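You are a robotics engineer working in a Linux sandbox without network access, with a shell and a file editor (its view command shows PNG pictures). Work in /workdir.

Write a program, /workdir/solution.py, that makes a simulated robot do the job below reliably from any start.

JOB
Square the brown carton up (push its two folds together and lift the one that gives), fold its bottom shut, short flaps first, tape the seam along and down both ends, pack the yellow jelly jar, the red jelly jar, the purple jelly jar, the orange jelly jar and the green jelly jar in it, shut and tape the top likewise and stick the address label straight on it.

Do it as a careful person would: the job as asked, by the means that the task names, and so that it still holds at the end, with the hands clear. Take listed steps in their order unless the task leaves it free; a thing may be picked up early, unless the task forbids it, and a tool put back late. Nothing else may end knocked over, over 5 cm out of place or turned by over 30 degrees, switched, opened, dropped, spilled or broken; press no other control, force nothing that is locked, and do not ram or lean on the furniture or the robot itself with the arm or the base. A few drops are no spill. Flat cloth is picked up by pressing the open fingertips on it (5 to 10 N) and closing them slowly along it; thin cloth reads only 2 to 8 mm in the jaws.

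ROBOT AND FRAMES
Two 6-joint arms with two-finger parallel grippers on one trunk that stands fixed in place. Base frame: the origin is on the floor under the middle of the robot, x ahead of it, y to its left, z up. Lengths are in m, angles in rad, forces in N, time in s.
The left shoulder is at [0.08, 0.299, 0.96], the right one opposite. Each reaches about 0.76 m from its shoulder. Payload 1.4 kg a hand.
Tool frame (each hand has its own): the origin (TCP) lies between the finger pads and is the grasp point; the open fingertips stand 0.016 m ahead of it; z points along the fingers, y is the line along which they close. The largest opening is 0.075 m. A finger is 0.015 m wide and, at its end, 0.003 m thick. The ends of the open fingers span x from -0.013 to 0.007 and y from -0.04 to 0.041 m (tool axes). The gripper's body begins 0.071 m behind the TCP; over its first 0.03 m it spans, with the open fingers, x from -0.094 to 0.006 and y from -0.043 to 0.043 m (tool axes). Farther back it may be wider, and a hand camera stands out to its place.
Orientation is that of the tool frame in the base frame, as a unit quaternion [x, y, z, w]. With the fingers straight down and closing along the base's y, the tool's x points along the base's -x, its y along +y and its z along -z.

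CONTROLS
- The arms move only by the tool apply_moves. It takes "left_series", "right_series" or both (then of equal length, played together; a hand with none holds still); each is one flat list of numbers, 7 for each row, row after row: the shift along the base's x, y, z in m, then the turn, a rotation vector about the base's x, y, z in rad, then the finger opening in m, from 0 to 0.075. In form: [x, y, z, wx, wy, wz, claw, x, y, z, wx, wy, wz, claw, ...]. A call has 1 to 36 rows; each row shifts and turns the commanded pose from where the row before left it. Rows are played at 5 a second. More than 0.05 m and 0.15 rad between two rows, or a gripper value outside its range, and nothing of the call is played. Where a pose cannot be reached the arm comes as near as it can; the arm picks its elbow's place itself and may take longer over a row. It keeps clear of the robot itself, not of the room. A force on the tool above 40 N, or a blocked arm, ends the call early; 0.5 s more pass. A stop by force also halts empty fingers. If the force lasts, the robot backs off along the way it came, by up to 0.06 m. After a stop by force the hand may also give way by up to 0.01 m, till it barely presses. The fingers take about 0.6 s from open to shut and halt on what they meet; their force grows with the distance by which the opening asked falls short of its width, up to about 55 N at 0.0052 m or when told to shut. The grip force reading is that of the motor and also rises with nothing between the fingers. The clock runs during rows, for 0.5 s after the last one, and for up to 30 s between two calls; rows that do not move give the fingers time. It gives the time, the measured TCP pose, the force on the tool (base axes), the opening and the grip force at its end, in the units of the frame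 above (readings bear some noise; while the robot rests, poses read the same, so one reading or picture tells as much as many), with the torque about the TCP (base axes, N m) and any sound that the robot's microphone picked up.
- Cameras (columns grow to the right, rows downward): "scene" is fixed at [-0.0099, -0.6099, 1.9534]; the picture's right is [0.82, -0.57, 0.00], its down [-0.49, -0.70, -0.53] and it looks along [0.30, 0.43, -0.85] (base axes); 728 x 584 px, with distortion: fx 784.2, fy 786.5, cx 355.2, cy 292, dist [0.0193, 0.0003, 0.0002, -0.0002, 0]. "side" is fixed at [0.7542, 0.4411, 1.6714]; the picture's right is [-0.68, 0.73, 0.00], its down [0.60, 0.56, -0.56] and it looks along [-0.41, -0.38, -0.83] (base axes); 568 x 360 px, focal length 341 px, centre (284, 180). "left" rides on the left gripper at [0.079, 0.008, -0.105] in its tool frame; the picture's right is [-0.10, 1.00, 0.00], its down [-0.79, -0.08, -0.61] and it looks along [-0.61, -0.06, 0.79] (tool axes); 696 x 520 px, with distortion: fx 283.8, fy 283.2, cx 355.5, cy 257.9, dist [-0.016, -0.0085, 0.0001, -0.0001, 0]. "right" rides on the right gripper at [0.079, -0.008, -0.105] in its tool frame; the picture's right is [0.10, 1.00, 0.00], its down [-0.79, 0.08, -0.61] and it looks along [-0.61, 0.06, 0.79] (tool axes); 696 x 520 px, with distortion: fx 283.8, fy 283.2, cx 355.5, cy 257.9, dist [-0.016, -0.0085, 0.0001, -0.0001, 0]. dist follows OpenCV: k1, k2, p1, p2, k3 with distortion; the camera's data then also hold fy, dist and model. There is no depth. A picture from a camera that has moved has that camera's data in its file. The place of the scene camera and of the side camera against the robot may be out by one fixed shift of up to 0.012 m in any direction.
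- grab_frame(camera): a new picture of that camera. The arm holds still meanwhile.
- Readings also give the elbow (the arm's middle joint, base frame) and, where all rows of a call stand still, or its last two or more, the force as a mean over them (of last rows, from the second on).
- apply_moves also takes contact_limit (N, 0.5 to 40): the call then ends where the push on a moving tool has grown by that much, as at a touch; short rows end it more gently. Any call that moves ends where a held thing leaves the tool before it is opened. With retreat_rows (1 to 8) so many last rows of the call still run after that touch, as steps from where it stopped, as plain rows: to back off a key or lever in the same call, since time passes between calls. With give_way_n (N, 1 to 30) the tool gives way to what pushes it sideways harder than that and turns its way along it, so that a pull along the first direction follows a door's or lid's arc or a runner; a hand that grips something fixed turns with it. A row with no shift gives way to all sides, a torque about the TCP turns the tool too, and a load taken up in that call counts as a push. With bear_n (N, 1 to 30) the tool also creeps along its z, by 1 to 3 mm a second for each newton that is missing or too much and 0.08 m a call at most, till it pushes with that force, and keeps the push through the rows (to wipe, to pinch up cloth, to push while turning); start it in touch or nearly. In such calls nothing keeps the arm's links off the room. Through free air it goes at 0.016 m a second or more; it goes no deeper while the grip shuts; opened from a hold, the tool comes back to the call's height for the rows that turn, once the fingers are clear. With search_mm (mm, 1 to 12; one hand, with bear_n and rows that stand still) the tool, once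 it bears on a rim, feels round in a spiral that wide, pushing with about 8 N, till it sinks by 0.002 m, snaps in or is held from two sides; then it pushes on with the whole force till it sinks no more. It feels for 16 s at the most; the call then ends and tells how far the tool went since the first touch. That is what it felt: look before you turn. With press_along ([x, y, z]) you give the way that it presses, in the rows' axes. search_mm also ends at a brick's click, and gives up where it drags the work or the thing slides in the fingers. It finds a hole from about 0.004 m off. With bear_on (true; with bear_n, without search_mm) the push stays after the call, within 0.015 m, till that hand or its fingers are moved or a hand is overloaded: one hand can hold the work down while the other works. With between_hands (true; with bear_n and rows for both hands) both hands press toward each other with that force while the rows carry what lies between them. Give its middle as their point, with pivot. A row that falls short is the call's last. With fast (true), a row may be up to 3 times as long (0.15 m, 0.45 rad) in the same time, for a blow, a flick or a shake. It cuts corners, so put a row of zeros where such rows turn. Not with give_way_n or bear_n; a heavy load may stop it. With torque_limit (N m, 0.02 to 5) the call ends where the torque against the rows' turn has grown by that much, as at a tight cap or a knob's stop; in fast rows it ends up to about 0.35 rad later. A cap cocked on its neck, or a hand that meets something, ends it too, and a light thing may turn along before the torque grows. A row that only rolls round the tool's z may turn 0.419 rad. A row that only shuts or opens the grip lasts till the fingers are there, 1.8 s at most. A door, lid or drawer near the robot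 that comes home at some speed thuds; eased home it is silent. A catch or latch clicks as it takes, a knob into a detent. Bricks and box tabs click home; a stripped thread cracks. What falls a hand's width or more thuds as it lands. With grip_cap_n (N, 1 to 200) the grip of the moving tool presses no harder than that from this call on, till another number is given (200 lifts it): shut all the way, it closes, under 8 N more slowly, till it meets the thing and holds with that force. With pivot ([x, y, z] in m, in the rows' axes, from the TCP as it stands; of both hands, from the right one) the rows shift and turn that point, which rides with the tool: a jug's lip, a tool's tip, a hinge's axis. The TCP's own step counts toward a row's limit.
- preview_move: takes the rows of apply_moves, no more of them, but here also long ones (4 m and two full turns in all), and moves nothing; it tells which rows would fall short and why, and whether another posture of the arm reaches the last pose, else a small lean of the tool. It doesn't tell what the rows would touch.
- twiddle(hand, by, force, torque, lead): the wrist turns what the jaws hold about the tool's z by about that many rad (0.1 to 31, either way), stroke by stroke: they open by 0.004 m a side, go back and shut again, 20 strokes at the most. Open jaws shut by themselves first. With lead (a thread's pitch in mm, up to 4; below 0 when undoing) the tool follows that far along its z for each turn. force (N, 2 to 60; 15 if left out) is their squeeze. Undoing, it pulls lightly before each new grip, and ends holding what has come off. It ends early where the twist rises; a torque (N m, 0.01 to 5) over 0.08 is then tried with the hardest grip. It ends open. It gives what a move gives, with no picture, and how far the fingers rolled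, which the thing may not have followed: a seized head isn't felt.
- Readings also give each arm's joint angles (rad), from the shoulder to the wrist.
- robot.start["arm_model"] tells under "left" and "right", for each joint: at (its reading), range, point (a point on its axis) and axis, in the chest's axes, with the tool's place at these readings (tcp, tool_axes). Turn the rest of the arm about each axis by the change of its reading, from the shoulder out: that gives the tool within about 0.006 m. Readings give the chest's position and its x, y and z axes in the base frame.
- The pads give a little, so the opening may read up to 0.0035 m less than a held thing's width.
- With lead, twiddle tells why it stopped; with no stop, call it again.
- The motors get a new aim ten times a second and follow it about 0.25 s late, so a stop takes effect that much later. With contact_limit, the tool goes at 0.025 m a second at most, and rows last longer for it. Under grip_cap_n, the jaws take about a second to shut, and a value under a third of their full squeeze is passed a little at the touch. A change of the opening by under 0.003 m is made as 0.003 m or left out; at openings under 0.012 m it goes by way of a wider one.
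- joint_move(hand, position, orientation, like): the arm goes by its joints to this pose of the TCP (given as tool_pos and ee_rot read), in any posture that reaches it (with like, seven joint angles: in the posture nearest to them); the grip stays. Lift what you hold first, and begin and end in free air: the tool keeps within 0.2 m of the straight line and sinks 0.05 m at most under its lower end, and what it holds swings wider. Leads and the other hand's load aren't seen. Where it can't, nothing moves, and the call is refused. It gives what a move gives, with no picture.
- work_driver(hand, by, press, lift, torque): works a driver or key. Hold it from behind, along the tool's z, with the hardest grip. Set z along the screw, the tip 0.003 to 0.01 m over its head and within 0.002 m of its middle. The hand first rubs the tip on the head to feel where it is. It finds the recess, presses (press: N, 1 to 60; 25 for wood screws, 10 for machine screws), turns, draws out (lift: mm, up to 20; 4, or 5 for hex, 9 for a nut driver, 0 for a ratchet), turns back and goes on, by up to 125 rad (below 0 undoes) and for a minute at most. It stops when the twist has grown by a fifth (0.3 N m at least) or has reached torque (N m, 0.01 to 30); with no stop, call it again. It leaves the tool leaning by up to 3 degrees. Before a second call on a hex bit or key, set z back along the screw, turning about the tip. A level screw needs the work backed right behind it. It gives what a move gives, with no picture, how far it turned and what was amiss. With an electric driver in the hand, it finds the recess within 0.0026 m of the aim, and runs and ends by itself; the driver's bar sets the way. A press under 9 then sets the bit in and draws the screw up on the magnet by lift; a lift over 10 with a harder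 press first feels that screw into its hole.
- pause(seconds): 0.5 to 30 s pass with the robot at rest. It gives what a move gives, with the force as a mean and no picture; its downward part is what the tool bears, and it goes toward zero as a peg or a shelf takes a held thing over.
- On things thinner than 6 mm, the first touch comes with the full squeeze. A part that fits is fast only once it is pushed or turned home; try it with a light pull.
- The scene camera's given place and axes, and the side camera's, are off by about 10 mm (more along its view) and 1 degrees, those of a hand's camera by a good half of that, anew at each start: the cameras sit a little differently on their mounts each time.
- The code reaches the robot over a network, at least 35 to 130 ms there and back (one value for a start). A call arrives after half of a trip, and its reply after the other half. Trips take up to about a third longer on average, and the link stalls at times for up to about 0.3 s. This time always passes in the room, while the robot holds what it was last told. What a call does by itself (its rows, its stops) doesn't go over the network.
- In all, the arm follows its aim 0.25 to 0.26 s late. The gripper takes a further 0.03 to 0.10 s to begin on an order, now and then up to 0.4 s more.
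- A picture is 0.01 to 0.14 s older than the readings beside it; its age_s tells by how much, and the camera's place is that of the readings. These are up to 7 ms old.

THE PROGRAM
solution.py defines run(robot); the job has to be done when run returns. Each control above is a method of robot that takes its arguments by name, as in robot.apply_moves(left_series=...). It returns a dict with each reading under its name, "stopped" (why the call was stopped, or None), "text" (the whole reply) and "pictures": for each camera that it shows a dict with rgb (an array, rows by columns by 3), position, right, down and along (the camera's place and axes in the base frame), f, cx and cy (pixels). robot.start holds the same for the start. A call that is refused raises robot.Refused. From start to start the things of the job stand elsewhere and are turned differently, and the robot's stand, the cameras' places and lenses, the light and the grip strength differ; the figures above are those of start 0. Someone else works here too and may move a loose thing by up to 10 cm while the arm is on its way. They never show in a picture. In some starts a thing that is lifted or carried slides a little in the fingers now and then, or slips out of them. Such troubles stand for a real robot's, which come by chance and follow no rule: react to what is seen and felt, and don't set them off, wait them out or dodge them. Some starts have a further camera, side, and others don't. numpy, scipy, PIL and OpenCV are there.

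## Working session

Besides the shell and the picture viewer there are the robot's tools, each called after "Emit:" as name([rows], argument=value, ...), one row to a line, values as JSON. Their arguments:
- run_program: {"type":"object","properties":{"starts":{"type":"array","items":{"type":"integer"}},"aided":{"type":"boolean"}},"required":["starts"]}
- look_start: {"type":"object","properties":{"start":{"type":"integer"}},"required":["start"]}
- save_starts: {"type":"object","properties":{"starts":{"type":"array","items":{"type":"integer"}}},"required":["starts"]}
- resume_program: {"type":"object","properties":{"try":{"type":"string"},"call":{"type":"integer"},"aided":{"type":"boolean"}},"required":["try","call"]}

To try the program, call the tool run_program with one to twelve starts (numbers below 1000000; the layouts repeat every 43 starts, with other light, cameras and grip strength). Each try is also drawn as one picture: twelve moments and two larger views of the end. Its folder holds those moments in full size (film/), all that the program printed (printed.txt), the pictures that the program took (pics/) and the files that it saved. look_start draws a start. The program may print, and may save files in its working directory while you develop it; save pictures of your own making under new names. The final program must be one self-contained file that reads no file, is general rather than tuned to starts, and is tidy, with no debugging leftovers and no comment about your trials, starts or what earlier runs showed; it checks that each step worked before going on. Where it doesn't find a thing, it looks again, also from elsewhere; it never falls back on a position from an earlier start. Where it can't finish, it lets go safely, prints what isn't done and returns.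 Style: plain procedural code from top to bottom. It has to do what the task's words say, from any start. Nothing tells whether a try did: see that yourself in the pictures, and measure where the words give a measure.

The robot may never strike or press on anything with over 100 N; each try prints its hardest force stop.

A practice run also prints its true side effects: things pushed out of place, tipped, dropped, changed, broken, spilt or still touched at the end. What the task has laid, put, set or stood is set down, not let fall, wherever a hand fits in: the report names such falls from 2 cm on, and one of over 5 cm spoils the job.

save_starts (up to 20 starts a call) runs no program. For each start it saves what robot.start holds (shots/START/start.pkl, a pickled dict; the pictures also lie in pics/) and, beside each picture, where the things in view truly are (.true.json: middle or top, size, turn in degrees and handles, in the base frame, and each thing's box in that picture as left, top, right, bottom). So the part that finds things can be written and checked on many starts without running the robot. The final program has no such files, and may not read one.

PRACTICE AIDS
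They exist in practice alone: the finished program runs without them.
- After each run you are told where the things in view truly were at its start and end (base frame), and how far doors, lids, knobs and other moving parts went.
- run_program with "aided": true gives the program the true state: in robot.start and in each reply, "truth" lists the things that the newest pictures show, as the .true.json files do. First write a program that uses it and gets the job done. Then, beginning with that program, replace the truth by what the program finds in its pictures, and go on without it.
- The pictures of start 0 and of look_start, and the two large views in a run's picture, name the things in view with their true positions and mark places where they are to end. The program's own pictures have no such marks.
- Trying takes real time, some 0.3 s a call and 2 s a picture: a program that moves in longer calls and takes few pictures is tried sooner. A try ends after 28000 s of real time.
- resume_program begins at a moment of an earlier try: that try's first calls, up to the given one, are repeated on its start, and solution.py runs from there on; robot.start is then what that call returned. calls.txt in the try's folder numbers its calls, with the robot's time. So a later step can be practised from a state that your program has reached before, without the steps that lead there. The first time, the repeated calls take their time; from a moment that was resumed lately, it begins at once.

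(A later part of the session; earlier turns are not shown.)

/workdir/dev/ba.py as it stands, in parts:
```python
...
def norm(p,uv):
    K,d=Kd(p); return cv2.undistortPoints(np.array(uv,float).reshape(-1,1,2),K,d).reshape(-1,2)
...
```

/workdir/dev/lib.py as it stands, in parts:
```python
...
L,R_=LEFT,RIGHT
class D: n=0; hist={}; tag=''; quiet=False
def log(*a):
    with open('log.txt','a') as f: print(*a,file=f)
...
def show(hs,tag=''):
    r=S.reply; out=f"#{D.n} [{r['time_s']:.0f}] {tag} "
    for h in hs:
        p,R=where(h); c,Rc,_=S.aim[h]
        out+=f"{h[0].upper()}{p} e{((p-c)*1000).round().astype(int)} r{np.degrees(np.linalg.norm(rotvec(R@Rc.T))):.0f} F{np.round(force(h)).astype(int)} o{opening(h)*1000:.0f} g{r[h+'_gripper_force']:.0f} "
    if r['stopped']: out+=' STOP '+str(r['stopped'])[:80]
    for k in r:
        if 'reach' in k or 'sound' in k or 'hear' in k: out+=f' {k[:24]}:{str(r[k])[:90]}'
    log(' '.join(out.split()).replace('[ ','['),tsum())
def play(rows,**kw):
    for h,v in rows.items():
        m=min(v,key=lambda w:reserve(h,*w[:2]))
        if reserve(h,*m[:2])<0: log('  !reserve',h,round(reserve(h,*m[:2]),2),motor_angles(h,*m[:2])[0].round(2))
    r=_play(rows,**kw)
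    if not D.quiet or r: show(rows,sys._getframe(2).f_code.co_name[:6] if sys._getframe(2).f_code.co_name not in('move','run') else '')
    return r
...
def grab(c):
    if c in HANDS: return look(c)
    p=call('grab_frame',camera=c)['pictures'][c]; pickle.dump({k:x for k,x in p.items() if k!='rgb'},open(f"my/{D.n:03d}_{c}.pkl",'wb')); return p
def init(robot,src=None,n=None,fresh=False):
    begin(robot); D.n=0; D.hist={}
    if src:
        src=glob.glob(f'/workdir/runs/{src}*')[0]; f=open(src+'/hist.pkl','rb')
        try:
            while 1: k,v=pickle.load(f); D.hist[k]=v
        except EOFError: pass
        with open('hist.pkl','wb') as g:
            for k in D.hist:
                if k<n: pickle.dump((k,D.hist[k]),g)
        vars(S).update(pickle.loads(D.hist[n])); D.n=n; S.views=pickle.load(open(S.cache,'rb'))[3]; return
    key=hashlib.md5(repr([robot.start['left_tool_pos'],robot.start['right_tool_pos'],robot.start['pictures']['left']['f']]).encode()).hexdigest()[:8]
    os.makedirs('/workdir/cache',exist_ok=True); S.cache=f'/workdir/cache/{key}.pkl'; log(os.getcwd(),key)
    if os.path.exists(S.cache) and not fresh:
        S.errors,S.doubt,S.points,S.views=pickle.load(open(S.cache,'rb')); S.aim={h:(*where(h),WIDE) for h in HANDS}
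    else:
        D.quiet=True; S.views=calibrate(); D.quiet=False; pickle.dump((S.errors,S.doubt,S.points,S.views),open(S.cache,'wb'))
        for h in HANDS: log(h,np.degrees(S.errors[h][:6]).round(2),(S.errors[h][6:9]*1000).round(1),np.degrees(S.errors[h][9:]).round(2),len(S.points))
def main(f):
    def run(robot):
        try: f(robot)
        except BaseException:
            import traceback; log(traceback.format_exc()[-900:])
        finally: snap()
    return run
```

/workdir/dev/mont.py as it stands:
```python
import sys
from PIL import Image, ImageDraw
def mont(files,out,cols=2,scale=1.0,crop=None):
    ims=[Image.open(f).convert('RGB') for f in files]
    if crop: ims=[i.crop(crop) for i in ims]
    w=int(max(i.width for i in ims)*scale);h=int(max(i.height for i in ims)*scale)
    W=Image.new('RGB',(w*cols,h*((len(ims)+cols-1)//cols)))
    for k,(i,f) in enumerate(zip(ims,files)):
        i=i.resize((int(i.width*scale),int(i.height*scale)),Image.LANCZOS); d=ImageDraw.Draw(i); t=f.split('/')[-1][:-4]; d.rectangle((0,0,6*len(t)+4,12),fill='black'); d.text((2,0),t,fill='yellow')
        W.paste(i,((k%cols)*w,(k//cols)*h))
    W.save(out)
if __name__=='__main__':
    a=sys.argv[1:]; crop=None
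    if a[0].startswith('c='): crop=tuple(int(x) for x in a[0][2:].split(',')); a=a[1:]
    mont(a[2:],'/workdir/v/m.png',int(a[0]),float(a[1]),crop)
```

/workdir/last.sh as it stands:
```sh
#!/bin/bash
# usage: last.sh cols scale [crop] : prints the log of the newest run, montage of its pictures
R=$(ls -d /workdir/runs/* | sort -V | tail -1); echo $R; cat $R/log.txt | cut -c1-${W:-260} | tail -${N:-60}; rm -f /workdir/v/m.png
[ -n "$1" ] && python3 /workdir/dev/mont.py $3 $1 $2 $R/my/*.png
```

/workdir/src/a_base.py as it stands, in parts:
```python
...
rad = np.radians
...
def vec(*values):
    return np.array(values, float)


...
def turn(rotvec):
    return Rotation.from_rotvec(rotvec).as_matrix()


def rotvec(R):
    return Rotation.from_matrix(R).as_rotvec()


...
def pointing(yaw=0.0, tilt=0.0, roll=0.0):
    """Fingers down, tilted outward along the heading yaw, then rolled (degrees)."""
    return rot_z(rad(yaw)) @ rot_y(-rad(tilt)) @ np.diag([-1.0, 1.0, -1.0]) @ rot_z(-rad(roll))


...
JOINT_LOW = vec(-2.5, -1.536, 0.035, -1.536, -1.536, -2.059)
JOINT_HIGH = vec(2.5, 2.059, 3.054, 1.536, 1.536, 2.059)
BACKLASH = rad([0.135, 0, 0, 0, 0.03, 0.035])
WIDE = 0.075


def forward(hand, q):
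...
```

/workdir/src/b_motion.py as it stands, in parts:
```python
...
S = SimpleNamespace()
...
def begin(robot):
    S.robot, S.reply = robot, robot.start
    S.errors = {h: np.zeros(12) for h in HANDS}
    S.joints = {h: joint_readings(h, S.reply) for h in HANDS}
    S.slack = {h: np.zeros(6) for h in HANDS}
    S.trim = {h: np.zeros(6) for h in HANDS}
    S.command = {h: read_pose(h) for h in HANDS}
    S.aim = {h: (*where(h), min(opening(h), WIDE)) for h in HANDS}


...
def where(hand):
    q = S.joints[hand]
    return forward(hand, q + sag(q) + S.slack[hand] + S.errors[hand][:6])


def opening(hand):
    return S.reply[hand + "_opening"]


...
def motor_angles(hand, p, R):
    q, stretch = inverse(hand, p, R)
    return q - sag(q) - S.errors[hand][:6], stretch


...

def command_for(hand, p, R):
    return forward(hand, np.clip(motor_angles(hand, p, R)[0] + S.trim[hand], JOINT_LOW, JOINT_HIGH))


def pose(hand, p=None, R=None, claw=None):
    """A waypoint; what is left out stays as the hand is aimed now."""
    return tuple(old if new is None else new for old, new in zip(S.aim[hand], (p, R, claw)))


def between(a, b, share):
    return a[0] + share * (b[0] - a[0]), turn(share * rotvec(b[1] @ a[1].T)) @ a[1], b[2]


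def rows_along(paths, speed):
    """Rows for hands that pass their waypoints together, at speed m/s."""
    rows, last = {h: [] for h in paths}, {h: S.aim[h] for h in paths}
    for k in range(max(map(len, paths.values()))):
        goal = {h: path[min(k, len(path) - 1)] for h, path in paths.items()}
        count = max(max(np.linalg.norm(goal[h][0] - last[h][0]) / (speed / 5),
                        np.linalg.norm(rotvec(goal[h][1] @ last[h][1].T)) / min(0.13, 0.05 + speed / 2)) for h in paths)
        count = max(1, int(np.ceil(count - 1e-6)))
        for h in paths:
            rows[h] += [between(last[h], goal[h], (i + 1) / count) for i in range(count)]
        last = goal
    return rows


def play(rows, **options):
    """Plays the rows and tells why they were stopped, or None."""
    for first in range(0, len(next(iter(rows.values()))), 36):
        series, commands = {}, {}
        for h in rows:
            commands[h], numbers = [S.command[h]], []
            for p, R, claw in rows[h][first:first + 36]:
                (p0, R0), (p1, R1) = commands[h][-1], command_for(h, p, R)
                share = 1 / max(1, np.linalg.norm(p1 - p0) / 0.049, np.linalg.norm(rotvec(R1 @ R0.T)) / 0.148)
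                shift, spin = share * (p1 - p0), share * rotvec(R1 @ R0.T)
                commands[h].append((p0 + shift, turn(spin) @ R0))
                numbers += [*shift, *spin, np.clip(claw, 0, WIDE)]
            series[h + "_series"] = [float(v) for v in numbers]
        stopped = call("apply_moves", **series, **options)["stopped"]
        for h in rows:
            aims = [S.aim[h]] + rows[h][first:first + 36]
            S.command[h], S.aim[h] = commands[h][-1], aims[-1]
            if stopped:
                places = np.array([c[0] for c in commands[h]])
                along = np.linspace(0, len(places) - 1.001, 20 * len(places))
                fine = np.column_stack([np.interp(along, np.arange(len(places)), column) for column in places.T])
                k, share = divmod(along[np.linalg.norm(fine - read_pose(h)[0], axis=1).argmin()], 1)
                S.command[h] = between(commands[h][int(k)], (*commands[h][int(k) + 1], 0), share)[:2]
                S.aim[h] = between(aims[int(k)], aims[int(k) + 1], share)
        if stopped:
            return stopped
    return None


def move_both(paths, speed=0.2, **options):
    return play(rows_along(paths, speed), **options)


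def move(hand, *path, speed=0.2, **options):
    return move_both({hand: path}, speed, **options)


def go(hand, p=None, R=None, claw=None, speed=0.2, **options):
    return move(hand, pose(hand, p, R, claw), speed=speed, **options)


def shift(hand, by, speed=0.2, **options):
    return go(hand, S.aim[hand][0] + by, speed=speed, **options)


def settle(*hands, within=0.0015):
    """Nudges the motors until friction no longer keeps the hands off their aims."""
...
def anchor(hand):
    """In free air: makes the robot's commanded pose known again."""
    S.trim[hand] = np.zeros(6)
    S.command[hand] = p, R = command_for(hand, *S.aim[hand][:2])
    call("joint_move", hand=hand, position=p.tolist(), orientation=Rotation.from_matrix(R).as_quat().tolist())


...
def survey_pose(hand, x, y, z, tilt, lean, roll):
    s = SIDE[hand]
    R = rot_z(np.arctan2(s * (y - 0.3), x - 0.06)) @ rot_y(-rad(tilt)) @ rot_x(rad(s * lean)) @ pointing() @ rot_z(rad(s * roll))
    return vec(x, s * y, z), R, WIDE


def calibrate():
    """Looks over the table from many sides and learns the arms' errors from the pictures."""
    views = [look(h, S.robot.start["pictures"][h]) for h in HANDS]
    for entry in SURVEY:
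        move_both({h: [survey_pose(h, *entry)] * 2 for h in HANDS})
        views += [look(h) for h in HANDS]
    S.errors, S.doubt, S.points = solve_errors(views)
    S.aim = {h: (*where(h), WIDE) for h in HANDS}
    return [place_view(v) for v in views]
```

Emit:
run_program(starts=[17], aided=true)

```text
start 17: the program ran to its end; ended at 24 s after 20 calls; force stops 0; side effects: pc carton front bottom is still touched; picture: runs/016_start17/film.png
truly, at the start (base frame, m): brown carton middle [0.445, 0.085, 0.742], turned -90.0 degrees; jelly jar middle [0.331, 0.439, 0.772], turned 65.0 degrees; brown carton inside top [0.4, 0.085, 0.818], turned -90.0 degrees; jelly jar middle [0.409, 0.342, 0.772], turned -115.0 degrees; jelly jar middle [0.426, 0.441, 0.772], turned -154.0 degrees; jelly jar middle [0.51, -0.43, 0.772], turned -110.0 degrees; jelly jar middle [0.369, -0.496, 0.772], turned 27.0 degrees; address label middle [0.54, 0.305, 0.815], turned -90.0 degrees; red tape gun middle [0.489, -0.303, 0.769], turned 5.0 degrees; parcel twine middle [0.61, -0.49, 0.778], turned -90.0 degrees; brown carton right bottom flap middle [0.36, -0.1, 0.744], turned to -0.0 degrees (shut 90.0, open 0.0); gift tag box middle [0.57, 0.535, 0.755], turned -82.0 degrees; brown carton right wall middle [0.445, -0.1, 0.744], turned to 2.0 degrees (shut 90.0, open 0.0); brown carton back bottom flap middle [0.356, -0.065, 0.751], turned to 0.0 degrees (shut 90.0, open 0.0); brown carton back wall middle [0.445, -0.065, 0.751], turned to 178.0 degrees (shut 90.0, open 0.0); label feeder middle [0.566, 0.305, 0.777], turned -90.0 degrees
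truly, at the end (base frame, m): brown carton middle [0.445, 0.085, 0.742], turned -90.0 degrees; jelly jar middle [0.331, 0.439, 0.772], turned 65.0 degrees; brown carton inside top [0.4, 0.085, 0.819], turned -90.0 degrees; jelly jar middle [0.409, 0.342, 0.772], turned -115.0 degrees; jelly jar middle [0.426, 0.441, 0.772], turned -154.0 degrees; jelly jar middle [0.51, -0.43, 0.772], turned -110.0 degrees; jelly jar middle [0.369, -0.496, 0.772], turned 27.0 degrees; address label middle [0.54, 0.305, 0.815], turned -90.0 degrees; brown carton front bottom flap middle [0.356, 0.085, 0.742], turned to -0.0 degrees (shut 90.0, open 0.0); brown carton left bottom flap middle [0.36, 0.12, 0.748], turned to 0.0 degrees (shut 90.0, open 0.0); brown carton right bottom flap middle [0.36, -0.1, 0.744], turned to -0.0 degrees (shut 90.0, open 0.0); brown carton left wall middle [0.445, 0.12, 0.748], turned to 2.0 degrees (shut 90.0, open 0.0); brown carton back bottom flap middle [0.356, -0.065, 0.751], turned to 0.0 degrees (shut 90.0, open 0.0); brown carton back wall middle [0.445, -0.065, 0.751], turned to 178.0 degrees (shut 90.0, open 0.0); brown carton right wall middle [0.445, -0.1, 0.744], turned to 2.0 degrees (shut 90.0, open 0.0); brown carton front top flap middle [0.534, 0.085, 0.742], turned to 0.0 degrees (shut 90.0, open 0.0)
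truly, parts that move: brown carton right bottom flap turns from 90 (shut) to 0 (open) degrees: -0 at the start, -0 to -0 on the way, -0 at the end; brown carton right wall turns from 90 (shut) to 0 (open) degrees: 2 at the start, 2 to 2 on the way, 2 at the end; brown carton back bottom flap turns from 90 (shut) to 0 (open) degrees: 0 at the start, 0 to 0 on the way, 0 at the end; brown carton back wall turns from 90 (shut) to 0 (open) degrees: 178 at the start, 178 to 178 on the way, 178 at the end; brown carton left bottom flap turns from 90 (shut) to 0 (open) degrees: 0 at the start, 0 to 0 on the way, 0 at the end; brown carton front bottom flap turns from 90 (shut) to 0 (open) degrees: 0 at the start, 0 to 0 on the way, -0 at the end; brown carton left wall turns from 90 (shut) to 0 (open) degrees: 2 at the start, 2 to 2 on the way, 2 at the end; brown carton front top flap turns from 90 (shut) to 0 (open) degrees: 0 at the start, 0 to 0 on the way, 0 at the end
```

```bash
cd /workdir && ./last.sh 3 0.7
```

```text
/workdir/runs/016_start17
/workdir/runs/016_start17 28463ddb
[[-0.     0.94   0.342]
 [ 1.     0.     0.   ]
 [-0.     0.342 -0.94 ]] [[ 0.076  0.962  0.264]
 [ 0.667 -0.246  0.704]
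 [ 0.741  0.123 -0.66 ]]
#1 [3] L[0.3 0.124 0.88 ] e[0 4 0] r1 F[-1 2 0] o75 g0 R[0.331 -0.223 0.881] e[1 -3 1] r1 F[2 0 1] o0 g41 C[0.445 0.085 0.742] y-90 t0 bb:0 bw:178 fb:0 lb:0 lw:2 rb:-0 rw:2
#2 [5] L[0.341 0.075 0.785] e[-4 0 2] r0 F[-3 2 1] o75 g0 C[0.445 0.085 0.742] y-90 t0 bb:0 bw:178 fb:0 ft:0 lb:0 lw:2 rb:-0 rw:2
#3 [6] settle L[0.345 0.076 0.782] e[0 1 -1] r0 F[-1 0 0] o75 g0 C[0.445 0.085 0.742] y-90 t0 bb:0 bw:178 fb:0 ft:0 lb:0 lw:2 rb:-0 rw:2
#4 [7] L[0.347 0.073 0.77 ] e[3 -2 1] r0 F[-1 0 1] o75 g0 C[0.445 0.085 0.742] y-90 t0 bb:0 bw:178 fb:0 ft:0 lb:0 lw:2 rb:-0 rw:2
#5 [8] settle L[0.346 0.075 0.768] e[1 0 -1] r0 F[0 -1 0] o75 g0 C[0.445 0.085 0.742] y-90 t0 bb:0 bw:178 fb:0 ft:0 lb:0 lw:2 rb:-0 rw:2
#6 [9] L[0.356 0.076 0.769] e[0 1 -1] r0 F[-2 2 0] o75 g0 C[0.445 0.085 0.742] y-90 t0 bb:0 bw:178 fb:0 ft:0 lb:0 lt:0 lw:2 rb:-0
#8 [11] L[0.355 0.076 0.766] e[-1 1 11] r1 F[-3 3 9] o75 g0 bb:0 bw:178 fb:-0 ft:0 lb:0 lt:0 lw:2 rb:-0 rw:2
#9 [12] R[0.333 -0.2 0.768] e[2 0 2] r0 F[0 -1 2] o0 g41 bb:0 bw:178 fb:-0 ft:0 lb:0 lt:0 lw:2 rb:-0 rw:2
#10 [14] settle R[0.332 -0.2 0.766] e[1 0 0] r0 F[1 0 1] o0 g41 bb:0 bw:178 fb:-0 ft:0 lb:0 lt:0 lw:2 rb:-0 rw:2
#11 [15] R[0.331 -0.2 0.75 ] e[0 0 3] r0 F[-2 -2 7] o0 g40 bb:0 bw:178 fb:-0 ft:0 lb:0 lt:0 lw:2 rb:-0 rw:2
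#12 [17] R[0.331 -0.197 0.75 ] e[-1 -23 3] r5 F[-9 -15 24] o0 g41 bb:0 bw:178 fb:-0 ft:0 lb:0 lt:0 lw:2 rb:-0 rw:2
#14 [19] R[0.331 -0.176 0.762] e[-1 -5 -4] r1 F[0 0 -1] o0 g41 bb:0 bw:178 fb:-0 ft:0 lb:0 lt:0 lw:2 rb:-0 rw:2
#15 [20] R[0.33 -0.171 0.779] e[-2 -3 -4] r1 F[0 -1 0] o0 g41 bb:0 bw:178 fb:-0 ft:0 lb:0 lt:0 lw:2 rb:-0 rw:2
#16 [22] R[0.329 -0.162 0.801] e[-2 -2 -4] r0 F[0 -1 -2] o0 g41 bb:0 bw:178 fb:-0 ft:0 lb:0 lt:0 lw:2 rb:-0 rw:2
#17 [23] R[0.331 -0.149 0.823] e[-1 -1 -3] r0 F[0 -1 -1] o0 g41 bb:0 bw:178 fb:-0 ft:0 lb:0 lt:0 lw:2 rb:-0 rw:2
```

View /workdir/v/m.png

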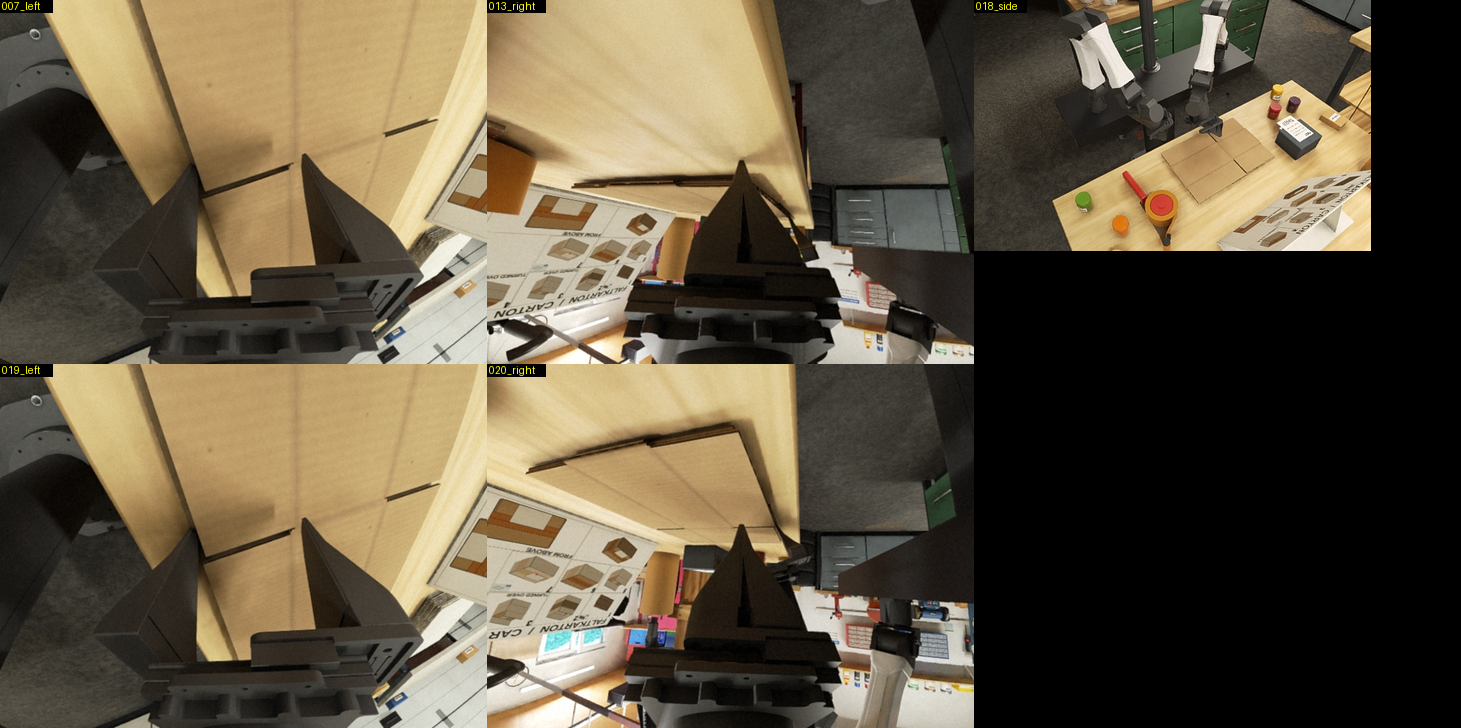

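```bash
cd /workdir && cat > solution.py <<'EOF'
import sys; sys.path.insert(0,'/workdir/dev')
from lib import *
T=0.7345
def tip(p,R,off=(0,0,0.016)): return np.array(p)-R@np.array(off)
@main
def run(robot):
    init(robot,'016',10)
    RR=S.aim[R_][1]
    go(R_,tip([0.34,-0.19,T+0.008],RR),speed=0.03); go(R_,tip([0.34,-0.163,T+0.008],RR),speed=0.02)
    for a in (8,15,25,35):
        go(R_,tip([0.34,-0.025-0.135*np.cos(rad(a)),T+0.004+0.135*np.sin(rad(a))],RR),speed=0.03)
    grab('side'); grab(L); grab(R_)
    shift(R_,[0,-0.04,0],speed=0.03);  grab('side'); show([L])
EOF
```

```text
(no output)
```

Emit:
resume_program(try="runs/016_start17", call=10, aided=true)

```text
start 17: the program ran to its end; ended at 26 s after 11 calls; force stops 0; side effects: pc carton front bottom is still touched; picture: runs/017_start17/film.png
truly, at the start (base frame, m): brown carton middle [0.445, 0.085, 0.742], turned -90.0 degrees; jelly jar middle [0.331, 0.439, 0.772], turned 65.0 degrees; brown carton inside top [0.4, 0.085, 0.818], turned -90.0 degrees; jelly jar middle [0.409, 0.342, 0.772], turned -115.0 degrees; jelly jar middle [0.426, 0.441, 0.772], turned -154.0 degrees; jelly jar middle [0.51, -0.43, 0.772], turned -110.0 degrees; jelly jar middle [0.369, -0.496, 0.772], turned 27.0 degrees; address label middle [0.54, 0.305, 0.815], turned -90.0 degrees; red tape gun middle [0.489, -0.303, 0.769], turned 5.0 degrees; parcel twine middle [0.61, -0.49, 0.778], turned -90.0 degrees; brown carton right bottom flap middle [0.36, -0.1, 0.744], turned to -0.0 degrees (shut 90.0, open 0.0); gift tag box middle [0.57, 0.535, 0.755], turned -82.0 degrees; brown carton right wall middle [0.445, -0.1, 0.744], turned to 2.0 degrees (shut 90.0, open 0.0); brown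 carton back bottom flap middle [0.356, -0.065, 0.751], turned to 0.0 degrees (shut 90.0, open 0.0); brown carton back wall middle [0.445, -0.065, 0.751], turned to 178.0 degrees (shut 90.0, open 0.0); label feeder middle [0.566, 0.305, 0.777], turned -90.0 degrees
truly, at the end (base frame, m): jelly jar middle [0.331, 0.439, 0.772], turned 65.0 degrees; brown carton inside top [0.401, 0.085, 0.819], turned -90.0 degrees; jelly jar middle [0.409, 0.342, 0.772], turned -115.0 degrees; jelly jar middle [0.426, 0.441, 0.772], turned -154.0 degrees; jelly jar middle [0.51, -0.43, 0.772], turned -110.0 degrees; jelly jar middle [0.369, -0.496, 0.772], turned 27.0 degrees; address label middle [0.54, 0.305, 0.815], turned -90.0 degrees; brown carton front bottom flap middle [0.356, 0.085, 0.742], turned to -0.0 degrees (shut 90.0, open 0.0); brown carton left bottom flap middle [0.36, 0.12, 0.748], turned to 0.0 degrees (shut 90.0, open 0.0); brown carton left wall middle [0.445, 0.12, 0.748], turned to 2.0 degrees (shut 90.0, open 0.0); brown carton back bottom flap middle [0.356, -0.065, 0.751], turned to 0.5 degrees (shut 90.0, open 0.0); brown carton right bottom flap middle [0.36, -0.1, 0.744], turned to -0.1 degrees (shut 90.0, open 0.0); brown carton back wall middle [0.445, -0.065, 0.751], turned to 178.0 degrees (shut 90.0, open 0.0); brown carton right wall middle [0.445, -0.1, 0.744], turned to 2.0 degrees (shut 90.0, open 0.0); brown carton front top flap middle [0.534, 0.085, 0.742], turned to 0.0 degrees (shut 90.0, open 0.0); brown carton left top flap middle [0.53, 0.12, 0.748], turned to 0.0 degrees (shut 90.0, open 0.0)
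truly, parts that move: brown carton right bottom flap turns from 90 (shut) to 0 (open) degrees: -0 at the start, -0.1 to -0 on the way, -0.1 at the end; brown carton right wall turns from 90 (shut) to 0 (open) degrees: 2 at the start, 2 to 2 on the way, 2 at the end; brown carton back bottom flap turns from 90 (shut) to 0 (open) degrees: 0 at the start, 0 to 0.5 on the way, 0.5 at the end; brown carton back wall turns from 90 (shut) to 0 (open) degrees: 178 at the start, 178 to 178 on the way, 178 at the end; brown carton left bottom flap turns from 90 (shut) to 0 (open) degrees: 0 at the start, 0 to 0 on the way, 0 at the end; brown carton front bottom flap turns from 90 (shut) to 0 (open) degrees: 0 at the start, 0 to 0 on the way, -0 at the end; brown carton left wall turns from 90 (shut) to 0 (open) degrees: 2 at the start, 2 to 2 on the way, 2 at the end; brown carton front top flap turns from 90 (shut) to 0 (open) degrees: 0 at the start, 0 to 0 on the way, 0 at the end
```

```bash
cd /workdir && ./last.sh 4 0.55
```

```text
/workdir/runs/017_start17
#11 [15] R[0.333 -0.2 0.754] e[-3 0 -1] r1 F[-2 0 1] o0 g41 C[0.445 0.085 0.742] y-90 t0 bb:0 bw:178 fb:-0 ft:0 lb:0 lw:2 rb:-0 rw:2
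#12 [17] R[0.335 -0.177 0.754] e[-2 -4 -1] r1 F[-1 -4 2] o0 g41 C[0.445 0.085 0.742] y-90 t0 bb:0 bw:178 fb:-0 ft:0 lb:0 lw:2 rb:-0 rw:2
#13 [18] R[0.334 -0.171 0.766] e[-2 -3 -4] r0 F[0 0 -2] o0 g40 C[0.445 0.085 0.742] y-90 t0 bb:0 bw:178 fb:-0 ft:0 lb:0 lw:2 rb:-0 rw:2
#14 [19] R[0.334 -0.167 0.782] e[-2 -2 -3] r0 F[1 0 -1] o0 g41 C[0.445 0.085 0.742] y-90 t0 bb:0 bw:178 fb:-0 ft:0 lb:0 lw:2 rb:-0 rw:2
#15 [21] R[0.336 -0.158 0.805] e[-1 -1 -3] r0 F[1 -1 -1] o0 g41 C[0.445 0.085 0.742] y-90 t0 bb:0 bw:178 fb:-0 ft:0 lb:0 lw:2 rb:-0 rw:2
#16 [22] R[0.336 -0.146 0.824] e[-1 -1 -4] r0 F[0 -1 -1] o0 g42 C[0.445 0.085 0.742] y-90 t0 bb:0 bw:178 fb:-0 ft:0 lb:0 lw:2 rb:-0 rw:2
#20 [26] R[0.336 -0.184 0.826] e[0 2 -2] r0 F[1 1 0] o0 g41 bb:0 bw:178 fb:-0 ft:0 lb:0 lt:0 lw:2 rb:-0 rw:2
#21 [26] L[0.355 0.076 0.766] e[0 1 12] r1 F[-4 3 10] o75 g0 bb:0 bw:178 fb:-0 ft:0 lb:0 lt:0 lw:2 rb:-0 rw:2
```

View /workdir/v/m.png

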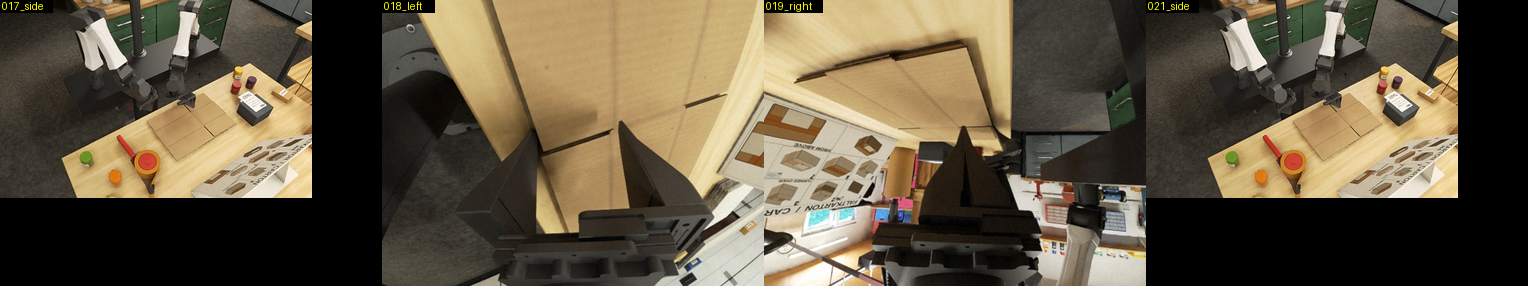

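```bash
cd /workdir && cat > solution.py <<'EOF'
import sys; sys.path.insert(0,'/workdir/dev')
from lib import *
T=0.7345
def tip(p,R,off=(0,0,0.016)): return np.array(p)-R@np.array(off)
@main
def run(robot):
    init(robot,'016',10)
    shift(R_,[0,0,0.04])
    RR=pointing(90,36,-90); log(RR)
    go(R_,tip([0.335,-0.19,T+0.05],RR),RR)
    go(R_,tip([0.335,-0.19,T+0.004],RR),speed=0.05); settle(R_); go(R_,tip([0.335,-0.155,T+0.004],RR),speed=0.02); grab(R_)
    for a in (4,8,15,25,35,50):
        go(R_,tip([0.335,-0.025-0.125*np.cos(rad(a)),T+0.004+0.135*np.sin(rad(a))],RR),speed=0.03)
    grab('side'); grab(L); grab(R_)
    shift(R_,[0,-0.06,0],speed=0.03);  grab('side'); show([L])
EOF
```

```text
(no output)
```

Emit:
resume_program(try="runs/016_start17", call=10, aided=true)

```text
start 17: the program ran to its end; ended at 34 s after 16 calls; force stops 0; side effects: pc carton front bottom is still touched; picture: runs/018_start17/film.png
truly, at the start (base frame, m): brown carton middle [0.445, 0.085, 0.742], turned -90.0 degrees; jelly jar middle [0.331, 0.439, 0.772], turned 65.0 degrees; brown carton inside top [0.4, 0.085, 0.818], turned -90.0 degrees; jelly jar middle [0.409, 0.342, 0.772], turned -115.0 degrees; jelly jar middle [0.426, 0.441, 0.772], turned -154.0 degrees; jelly jar middle [0.51, -0.43, 0.772], turned -110.0 degrees; jelly jar middle [0.369, -0.496, 0.772], turned 27.0 degrees; address label middle [0.54, 0.305, 0.815], turned -90.0 degrees; red tape gun middle [0.489, -0.303, 0.769], turned 5.0 degrees; parcel twine middle [0.61, -0.49, 0.778], turned -90.0 degrees; brown carton right bottom flap middle [0.36, -0.1, 0.744], turned to -0.0 degrees (shut 90.0, open 0.0); gift tag box middle [0.57, 0.535, 0.755], turned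 -82.0 degrees; brown carton right wall middle [0.445, -0.1, 0.744], turned to 2.0 degrees (shut 90.0, open 0.0); brown carton back bottom flap middle [0.356, -0.065, 0.751], turned to 0.0 degrees (shut 90.0, open 0.0); brown carton back wall middle [0.445, -0.065, 0.751], turned to 178.0 degrees (shut 90.0, open 0.0); label feeder middle [0.566, 0.305, 0.777], turned -90.0 degrees
truly, at the end (base frame, m): brown carton middle [0.45, 0.091, 0.742], turned -90.0 degrees; jelly jar middle [0.331, 0.439, 0.772], turned 65.0 degrees; brown carton inside top [0.405, 0.091, 0.819], turned -90.0 degrees; jelly jar middle [0.409, 0.342, 0.772], turned -115.0 degrees; jelly jar middle [0.426, 0.441, 0.772], turned -154.0 degrees; jelly jar middle [0.51, -0.43, 0.772], turned -110.0 degrees; jelly jar middle [0.369, -0.496, 0.772], turned 27.0 degrees; address label middle [0.54, 0.305, 0.815], turned -90.0 degrees; brown carton front bottom flap middle [0.361, 0.091, 0.742], turned to -0.2 degrees (shut 90.0, open 0.0); brown carton left bottom flap middle [0.365, 0.126, 0.748], turned to 0.6 degrees (shut 90.0, open 0.0); brown carton left wall middle [0.45, 0.126, 0.748], turned to 2.0 degrees (shut 90.0, open 0.0); brown carton back bottom flap middle [0.36, -0.059, 0.751], turned to 0.1 degrees (shut 90.0, open 0.0); brown carton right bottom flap middle [0.364, -0.094, 0.745], turned to 0.1 degrees (shut 90.0, open 0.0); brown carton back wall middle [0.449, -0.059, 0.751], turned to 178.0 degrees (shut 90.0, open 0.0); brown carton front top flap middle [0.539, 0.09, 0.742], turned to 0.4 degrees (shut 90.0, open 0.0); brown carton right wall middle [0.448, -0.095, 0.744], turned to 2.0 degrees (shut 90.0, open 0.0)
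truly, parts that move: brown carton right bottom flap turns from 90 (shut) to 0 (open) degrees: -0 at the start, -0.1 to 4.1 on the way, 0.1 at the end; brown carton right wall turns from 90 (shut) to 0 (open) degrees: 2 at the start, 2 to 9.6 on the way, 2 at the end; brown carton back bottom flap turns from 90 (shut) to 0 (open) degrees: 0 at the start, -9.8 to 0.1 on the way, 0.1 at the end; brown carton back wall turns from 90 (shut) to 0 (open) degrees: 178 at the start, 170.4 to 178 on the way, 178 at the end; brown carton front bottom flap turns from 90 (shut) to 0 (open) degrees: -0 at the start, -1.8 to -0 on the way, -0.2 at the end; brown carton left bottom flap turns from 90 (shut) to 0 (open) degrees: 0 at the start, 0 to 1.2 on the way, 0.6 at the end; brown carton left wall turns from 90 (shut) to 0 (open) degrees: 2 at the start, 2 to 9.6 on the way, 2 at the end; brown carton front top flap turns from 90 (shut) to 0 (open) degrees: 0 at the start, 0 to 0.7 on the way, 0.4 at the end
```

```bash
cd /workdir && ./last.sh 3 0.6
```

```text
/workdir/runs/018_start17
#11 [14] R[0.332 -0.2 0.804] e[1 0 -3] r0 F[-2 0 -2] o0 g41 bb:0 bw:178 fb:-0 ft:0 lb:0 lt:0 lw:2 rb:-0 rw:2
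[[-1.    -0.     0.   ]
 [ 0.     0.809  0.588]
 [-0.     0.588 -0.809]]
#12 [17] R[0.334 -0.199 0.795] e[-1 0 -2] r1 F[-1 0 2] o0 g41 bb:0 bw:178 fb:-0 ft:0 lb:0 lt:0 lw:2 rb:-0 rw:2
#13 [19] R[0.335 -0.199 0.751] e[0 0 0] r1 F[1 0 1] o0 g40 bb:0 bw:178 fb:-0 ft:0 lb:0 lt:0 lw:2 rb:-0 rw:2
#14 [21] R[0.335 -0.172 0.747] e[0 -7 -4] r1 F[1 -4 2] o0 g41 bb:0 bw:178 fb:-0 ft:0 lb:0 lt:0 lw:2 rb:-0 rw:2
#16 [23] R[0.335 -0.171 0.752] e[0 -12 -9] r2 F[1 -4 0] o0 g41 bb:-0 bw:176 fb:-0 ft:0 lb:0 lt:0 lw:4 rb:0 rw:4
#17 [24] R[0.336 -0.17 0.761] e[1 -12 -10] r2 F[0 -3 -2] o0 g41 bb:-0 bw:173 fb:-0 ft:0 lb:0 lt:0 lw:7 rb:1 rw:7
#18 [25] R[0.335 -0.168 0.774] e[0 -13 -13] r3 F[1 -2 -4] o0 g41 bb:-4 bw:170 fb:-0 ft:0 lb:0 lt:0 lw:10 rb:4 rw:10
#19 [26] R[0.336 -0.164 0.791] e[1 -16 -17] r5 F[-1 -4 -4] o0 g41 bb:-10 bw:170 fb:-2 ft:1 lb:1 lt:-0 lw:10 rb:0 rw:10
#20 [28] R[0.335 -0.141 0.822] e[0 -4 -6] r1 F[0 -1 -1] o0 g40 bb:0 bw:178 fb:-0 ft:0 lb:1 lt:-0 lw:2 rb:0 rw:2
#21 [30] R[0.335 -0.118 0.85 ] e[0 -3 -5] r1 F[-1 -1 -1] o0 g41 bb:0 bw:178 fb:-0 ft:0 lb:1 lt:-0 lw:2 rb:0 rw:2
#25 [34] R[0.336 -0.174 0.852] e[1 1 -3] r0 F[1 1 0] o0 g41 C[0.45 0.091 0.742] y-90 t0 bb:0 bw:178 fb:-0 ft:0 lb:1 lw:2 rb:0 rw:2
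#26 [34] L[0.359 0.08 0.767] e[3 5 13] r2 F[-3 2 9] o75 g0 C[0.45 0.091 0.742] y-90 t0 bb:0 bw:178 fb:-0 ft:0 lb:1 lw:2 rb:0 rw:2
```

View /workdir/v/m.png

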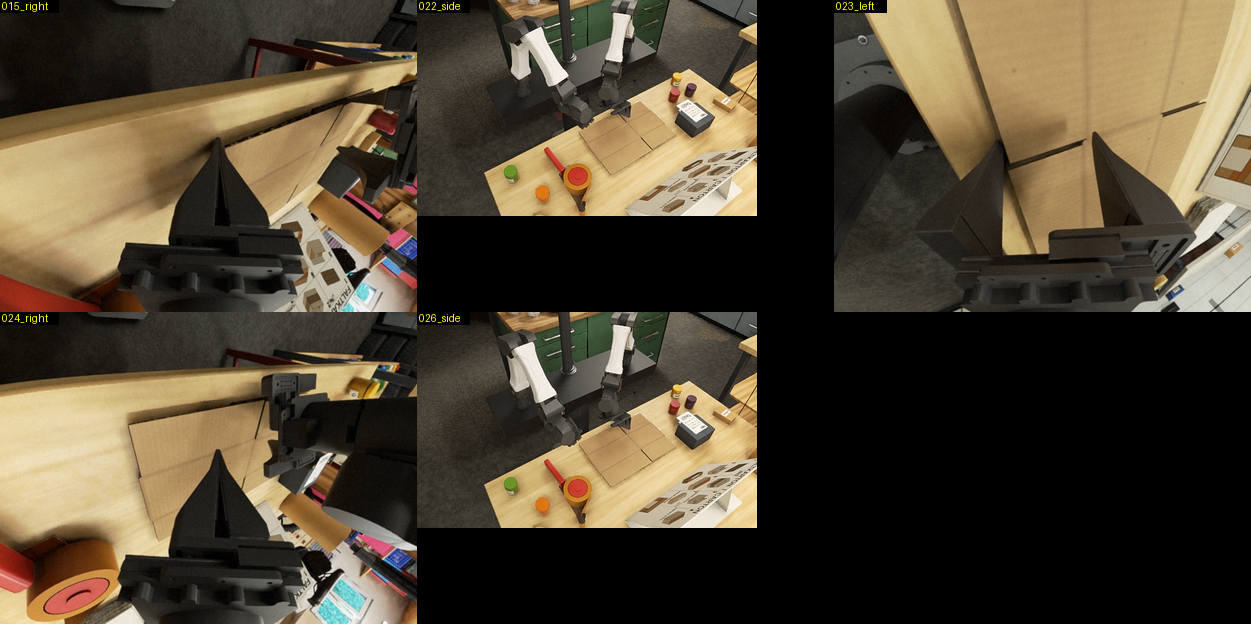

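```bash
cd /workdir && python3 - <<'EOF'
s=open('/workdir/src/b_motion.py').read()
s=s.replace("(*where(h), min(opening(h), WIDE))","(*where(h), min(opening(h), WIDE), NO_PUSH)").replace("(*where(h), WIDE)","(*where(h), WIDE, NO_PUSH)").replace("return vec(x, s * y, z), R, WIDE","return vec(x, s * y, z), R, WIDE, NO_PUSH")
s=s.replace('''def command_for(hand, p, R):
    return forward(hand, np.clip(motor_angles(hand, p, R)[0] + S.trim[hand], JOINT_LOW, JOINT_HIGH))
''','''def jacobian(hand, q):
    """Motion of the fingertips and turn of the hand per joint."""
    p, R = forward(hand, q)
    moved = [forward(hand, q + 1e-5 * d) for d in np.eye(6)]
    return np.column_stack([np.r_[p1 - p + (R1 - R) @ TIP, rotvec(R1 @ R.T)] for p1, R1 in moved]) / 1e-5


def command_for(hand, p, R, push):
    """The pose to command so that the soft arm rests at p, R while it exerts push."""
    q = motor_angles(hand, p, R)[0]
    if push.any():
        q = q + jacobian(hand, q)[:len(push)].T @ push / STIFFNESS
    return forward(hand, np.clip(q + S.trim[hand], JOINT_LOW, JOINT_HIGH))
''')
s=s.replace('''def pose(hand, p=None, R=None, claw=None):''','''def pose(hand, p=None, R=None, claw=None, push=None):''').replace("zip(S.aim[hand], (p, R, claw))","zip(S.aim[hand], (p, R, claw, push))")
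s=s.replace('''def between(a, b, share):
    return a[0] + share * (b[0] - a[0]), turn(share * rotvec(b[1] @ a[1].T)) @ a[1], b[2]
''','''def blend(a, b, share):
    return a[0] + share * (b[0] - a[0]), turn(share * rotvec(b[1] @ a[1].T)) @ a[1]


def between(a, b, share):
    return *blend(a, b, share), b[2], a[3] + share * (b[3] - a[3])
''')
s=s.replace("np.linalg.norm(goal[h][0] - last[h][0]) / (speed / 5),","np.linalg.norm(goal[h][0] - last[h][0]) / (speed / 5), np.linalg.norm(goal[h][3] - last[h][3]) / 3,")
s=s.replace("for p, R, claw in rows[h]","for p, R, claw, push in rows[h]").replace("command_for(h, p, R)\n","command_for(h, p, R, push)\n")
s=s.replace("between(commands[h][int(k)], (*commands[h][int(k) + 1], 0), share)[:2]","blend(commands[h][int(k)], commands[h][int(k) + 1], share)")
s=s.replace('''def go(hand, p=None, R=None, claw=None, speed=0.2, **options):
    return move(hand, pose(hand, p, R, claw), speed=speed, **options)''','''def go(hand, p=None, R=None, claw=None, push=None, speed=0.2, **options):
    return move(hand, pose(hand, p, R, claw, push), speed=speed, **options)''')
s=s.replace("command_for(hand, *S.aim[hand][:2])","command_for(hand, *S.aim[hand][:2], S.aim[hand][3])")
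open('/workdir/src/b_motion.py','w').write(s)
s=open('/workdir/src/a_base.py').read()
s=s.replace("WIDE = 0.075\n","STIFFNESS = vec(80, 80, 80, 10, 10, 10)\nWIDE, TIP, NO_PUSH = 0.075, vec(0, 0, 0.016), np.zeros(3)\n")
open('/workdir/src/a_base.py','w').write(s)
s=open('/workdir/dev/lib.py').read()
s=s.replace("(*where(h),WIDE)","(*where(h),WIDE,NO_PUSH)").replace("c,Rc,_=S.aim[h]","c,Rc=S.aim[h][:2]")
s=s.replace("    if not D.quiet or r:","    pickle.dump((D.n,S.command,{k:v for k,v in S.reply.items() if k!='pictures'}),open('replies.pkl','ab'))\n    if not D.quiet or r:")
s=s.replace("def main(f):","def tip(p,R,off=(0,0,0.016)): return np.array(p)-R@np.array(off)\nT=0.7345\ndef main(f):")
open('/workdir/dev/lib.py','w').write(s)
EOF
cat > solution.py <<'EOF'
import sys; sys.path.insert(0,'/workdir/dev')
from lib import *
@main
def run(robot):
    init(robot)
    RL=pointing(0,20,-90); RR=pointing(90,36,-90); off=(0,-0.0375,0.016)
    move_both({L:[pose(L,vec(0.30,0.12,0.88),RL,0.075)],R_:[pose(R_,vec(0.33,-0.22,0.88),RR,0.0)]})
    move_both({L:[pose(L,tip([0.312,0.07,T+0.007],RL,off))],R_:[pose(R_,tip([0.335,-0.19,T+0.005],RR))]},speed=0.1); settle(L,R_)
    go(L,tip([0.326,0.07,T+0.007],RL,off),speed=0.02)
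    go(L,tip([0.326,0.07,T+0.002],RL,off),speed=0.02); go(L,push=vec(0,0,-20))
    go(R_,tip([0.335,-0.172,T+0.005],RR),speed=0.02)
    move_both({R_:[pose(R_,push=vec(0,10,0))],L:[pose(L,push=vec(0,-5,-20))]})
    for a in (6,12,20,30,40,50):
        go(R_,tip([0.335,-0.025-0.147*np.cos(rad(a)),T+0.002+0.147*np.sin(rad(a))],RR),push=vec(0,10,1),speed=0.03)
    grab('side'); grab(L); grab(R_)
    go(R_,push=NO_PUSH)
    shift(R_,[0,-0.06,0],speed=0.03);  grab('side'); show([L])
EOF
```

```text
(no output)
```

Emit:
run_program(starts=[17], aided=true)

```text
start 17: the program ran to its end; ended at 28 s after 20 calls; force stops 0; side effects: pc carton front bottom is still touched; picture: runs/019_start17/film.png
truly, at the start (base frame, m): brown carton middle [0.445, 0.085, 0.742], turned -90.0 degrees; jelly jar middle [0.331, 0.439, 0.772], turned 65.0 degrees; brown carton inside top [0.4, 0.085, 0.818], turned -90.0 degrees; jelly jar middle [0.409, 0.342, 0.772], turned -115.0 degrees; jelly jar middle [0.426, 0.441, 0.772], turned -154.0 degrees; jelly jar middle [0.51, -0.43, 0.772], turned -110.0 degrees; jelly jar middle [0.369, -0.496, 0.772], turned 27.0 degrees; address label middle [0.54, 0.305, 0.815], turned -90.0 degrees; red tape gun middle [0.489, -0.303, 0.769], turned 5.0 degrees; parcel twine middle [0.61, -0.49, 0.778], turned -90.0 degrees; brown carton right bottom flap middle [0.36, -0.1, 0.744], turned to -0.0 degrees (shut 90.0, open 0.0); gift tag box middle [0.57, 0.535, 0.755], turned -82.0 degrees; brown carton right wall middle [0.445, -0.1, 0.744], turned to 2.0 degrees (shut 90.0, open 0.0); brown carton back bottom flap middle [0.356, -0.065, 0.751], turned to 0.0 degrees (shut 90.0, open 0.0); brown carton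 back wall middle [0.445, -0.065, 0.751], turned to 178.0 degrees (shut 90.0, open 0.0); label feeder middle [0.566, 0.305, 0.777], turned -90.0 degrees
truly, at the end (base frame, m): brown carton middle [0.445, 0.085, 0.742], turned -90.0 degrees; jelly jar middle [0.331, 0.439, 0.772], turned 65.0 degrees; brown carton inside top [0.4, 0.085, 0.819], turned -90.0 degrees; jelly jar middle [0.409, 0.342, 0.772], turned -115.0 degrees; jelly jar middle [0.426, 0.441, 0.772], turned -154.0 degrees; jelly jar middle [0.51, -0.43, 0.772], turned -110.0 degrees; jelly jar middle [0.369, -0.496, 0.772], turned 27.0 degrees; address label middle [0.54, 0.305, 0.815], turned -90.0 degrees; brown carton front bottom flap middle [0.356, 0.085, 0.742], turned to -0.1 degrees (shut 90.0, open 0.0); brown carton left bottom flap middle [0.36, 0.12, 0.748], turned to 0.0 degrees (shut 90.0, open 0.0); brown carton left wall middle [0.445, 0.12, 0.748], turned to 2.0 degrees (shut 90.0, open 0.0); brown carton back bottom flap middle [0.356, -0.065, 0.751], turned to -0.2 degrees (shut 90.0, open 0.0); brown carton back wall middle [0.445, -0.065, 0.751], turned to 178.0 degrees (shut 90.0, open 0.0); brown carton right bottom flap middle [0.36, -0.1, 0.744], turned to -0.0 degrees (shut 90.0, open 0.0); brown carton right wall middle [0.445, -0.1, 0.744], turned to 2.0 degrees (shut 90.0, open 0.0); brown carton front top flap middle [0.534, 0.085, 0.742], turned to 0.0 degrees (shut 90.0, open 0.0)
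truly, parts that move: brown carton right bottom flap turns from 90 (shut) to 0 (open) degrees: -0 at the start, -0 to -0 on the way, -0 at the end; brown carton right wall turns from 90 (shut) to 0 (open) degrees: 2 at the start, 2 to 6.7 on the way, 2 at the end; brown carton back bottom flap turns from 90 (shut) to 0 (open) degrees: 0 at the start, -0.2 to 0.1 on the way, -0.2 at the end; brown carton back wall turns from 90 (shut) to 0 (open) degrees: 178 at the start, 173.3 to 178 on the way, 178 at the end; brown carton left bottom flap turns from 90 (shut) to 0 (open) degrees: 0 at the start, 0 to 0 on the way, 0 at the end; brown carton front bottom flap turns from 90 (shut) to 0 (open) degrees: 0 at the start, -0.1 to 0 on the way, -0.1 at the end; brown carton left wall turns from 90 (shut) to 0 (open) degrees: 2 at the start, 2 to 6.7 on the way, 2 at the end; brown carton front top flap turns from 90 (shut) to 0 (open) degrees: 0 at the start, 0 to 0 on the way, 0 at the end
```

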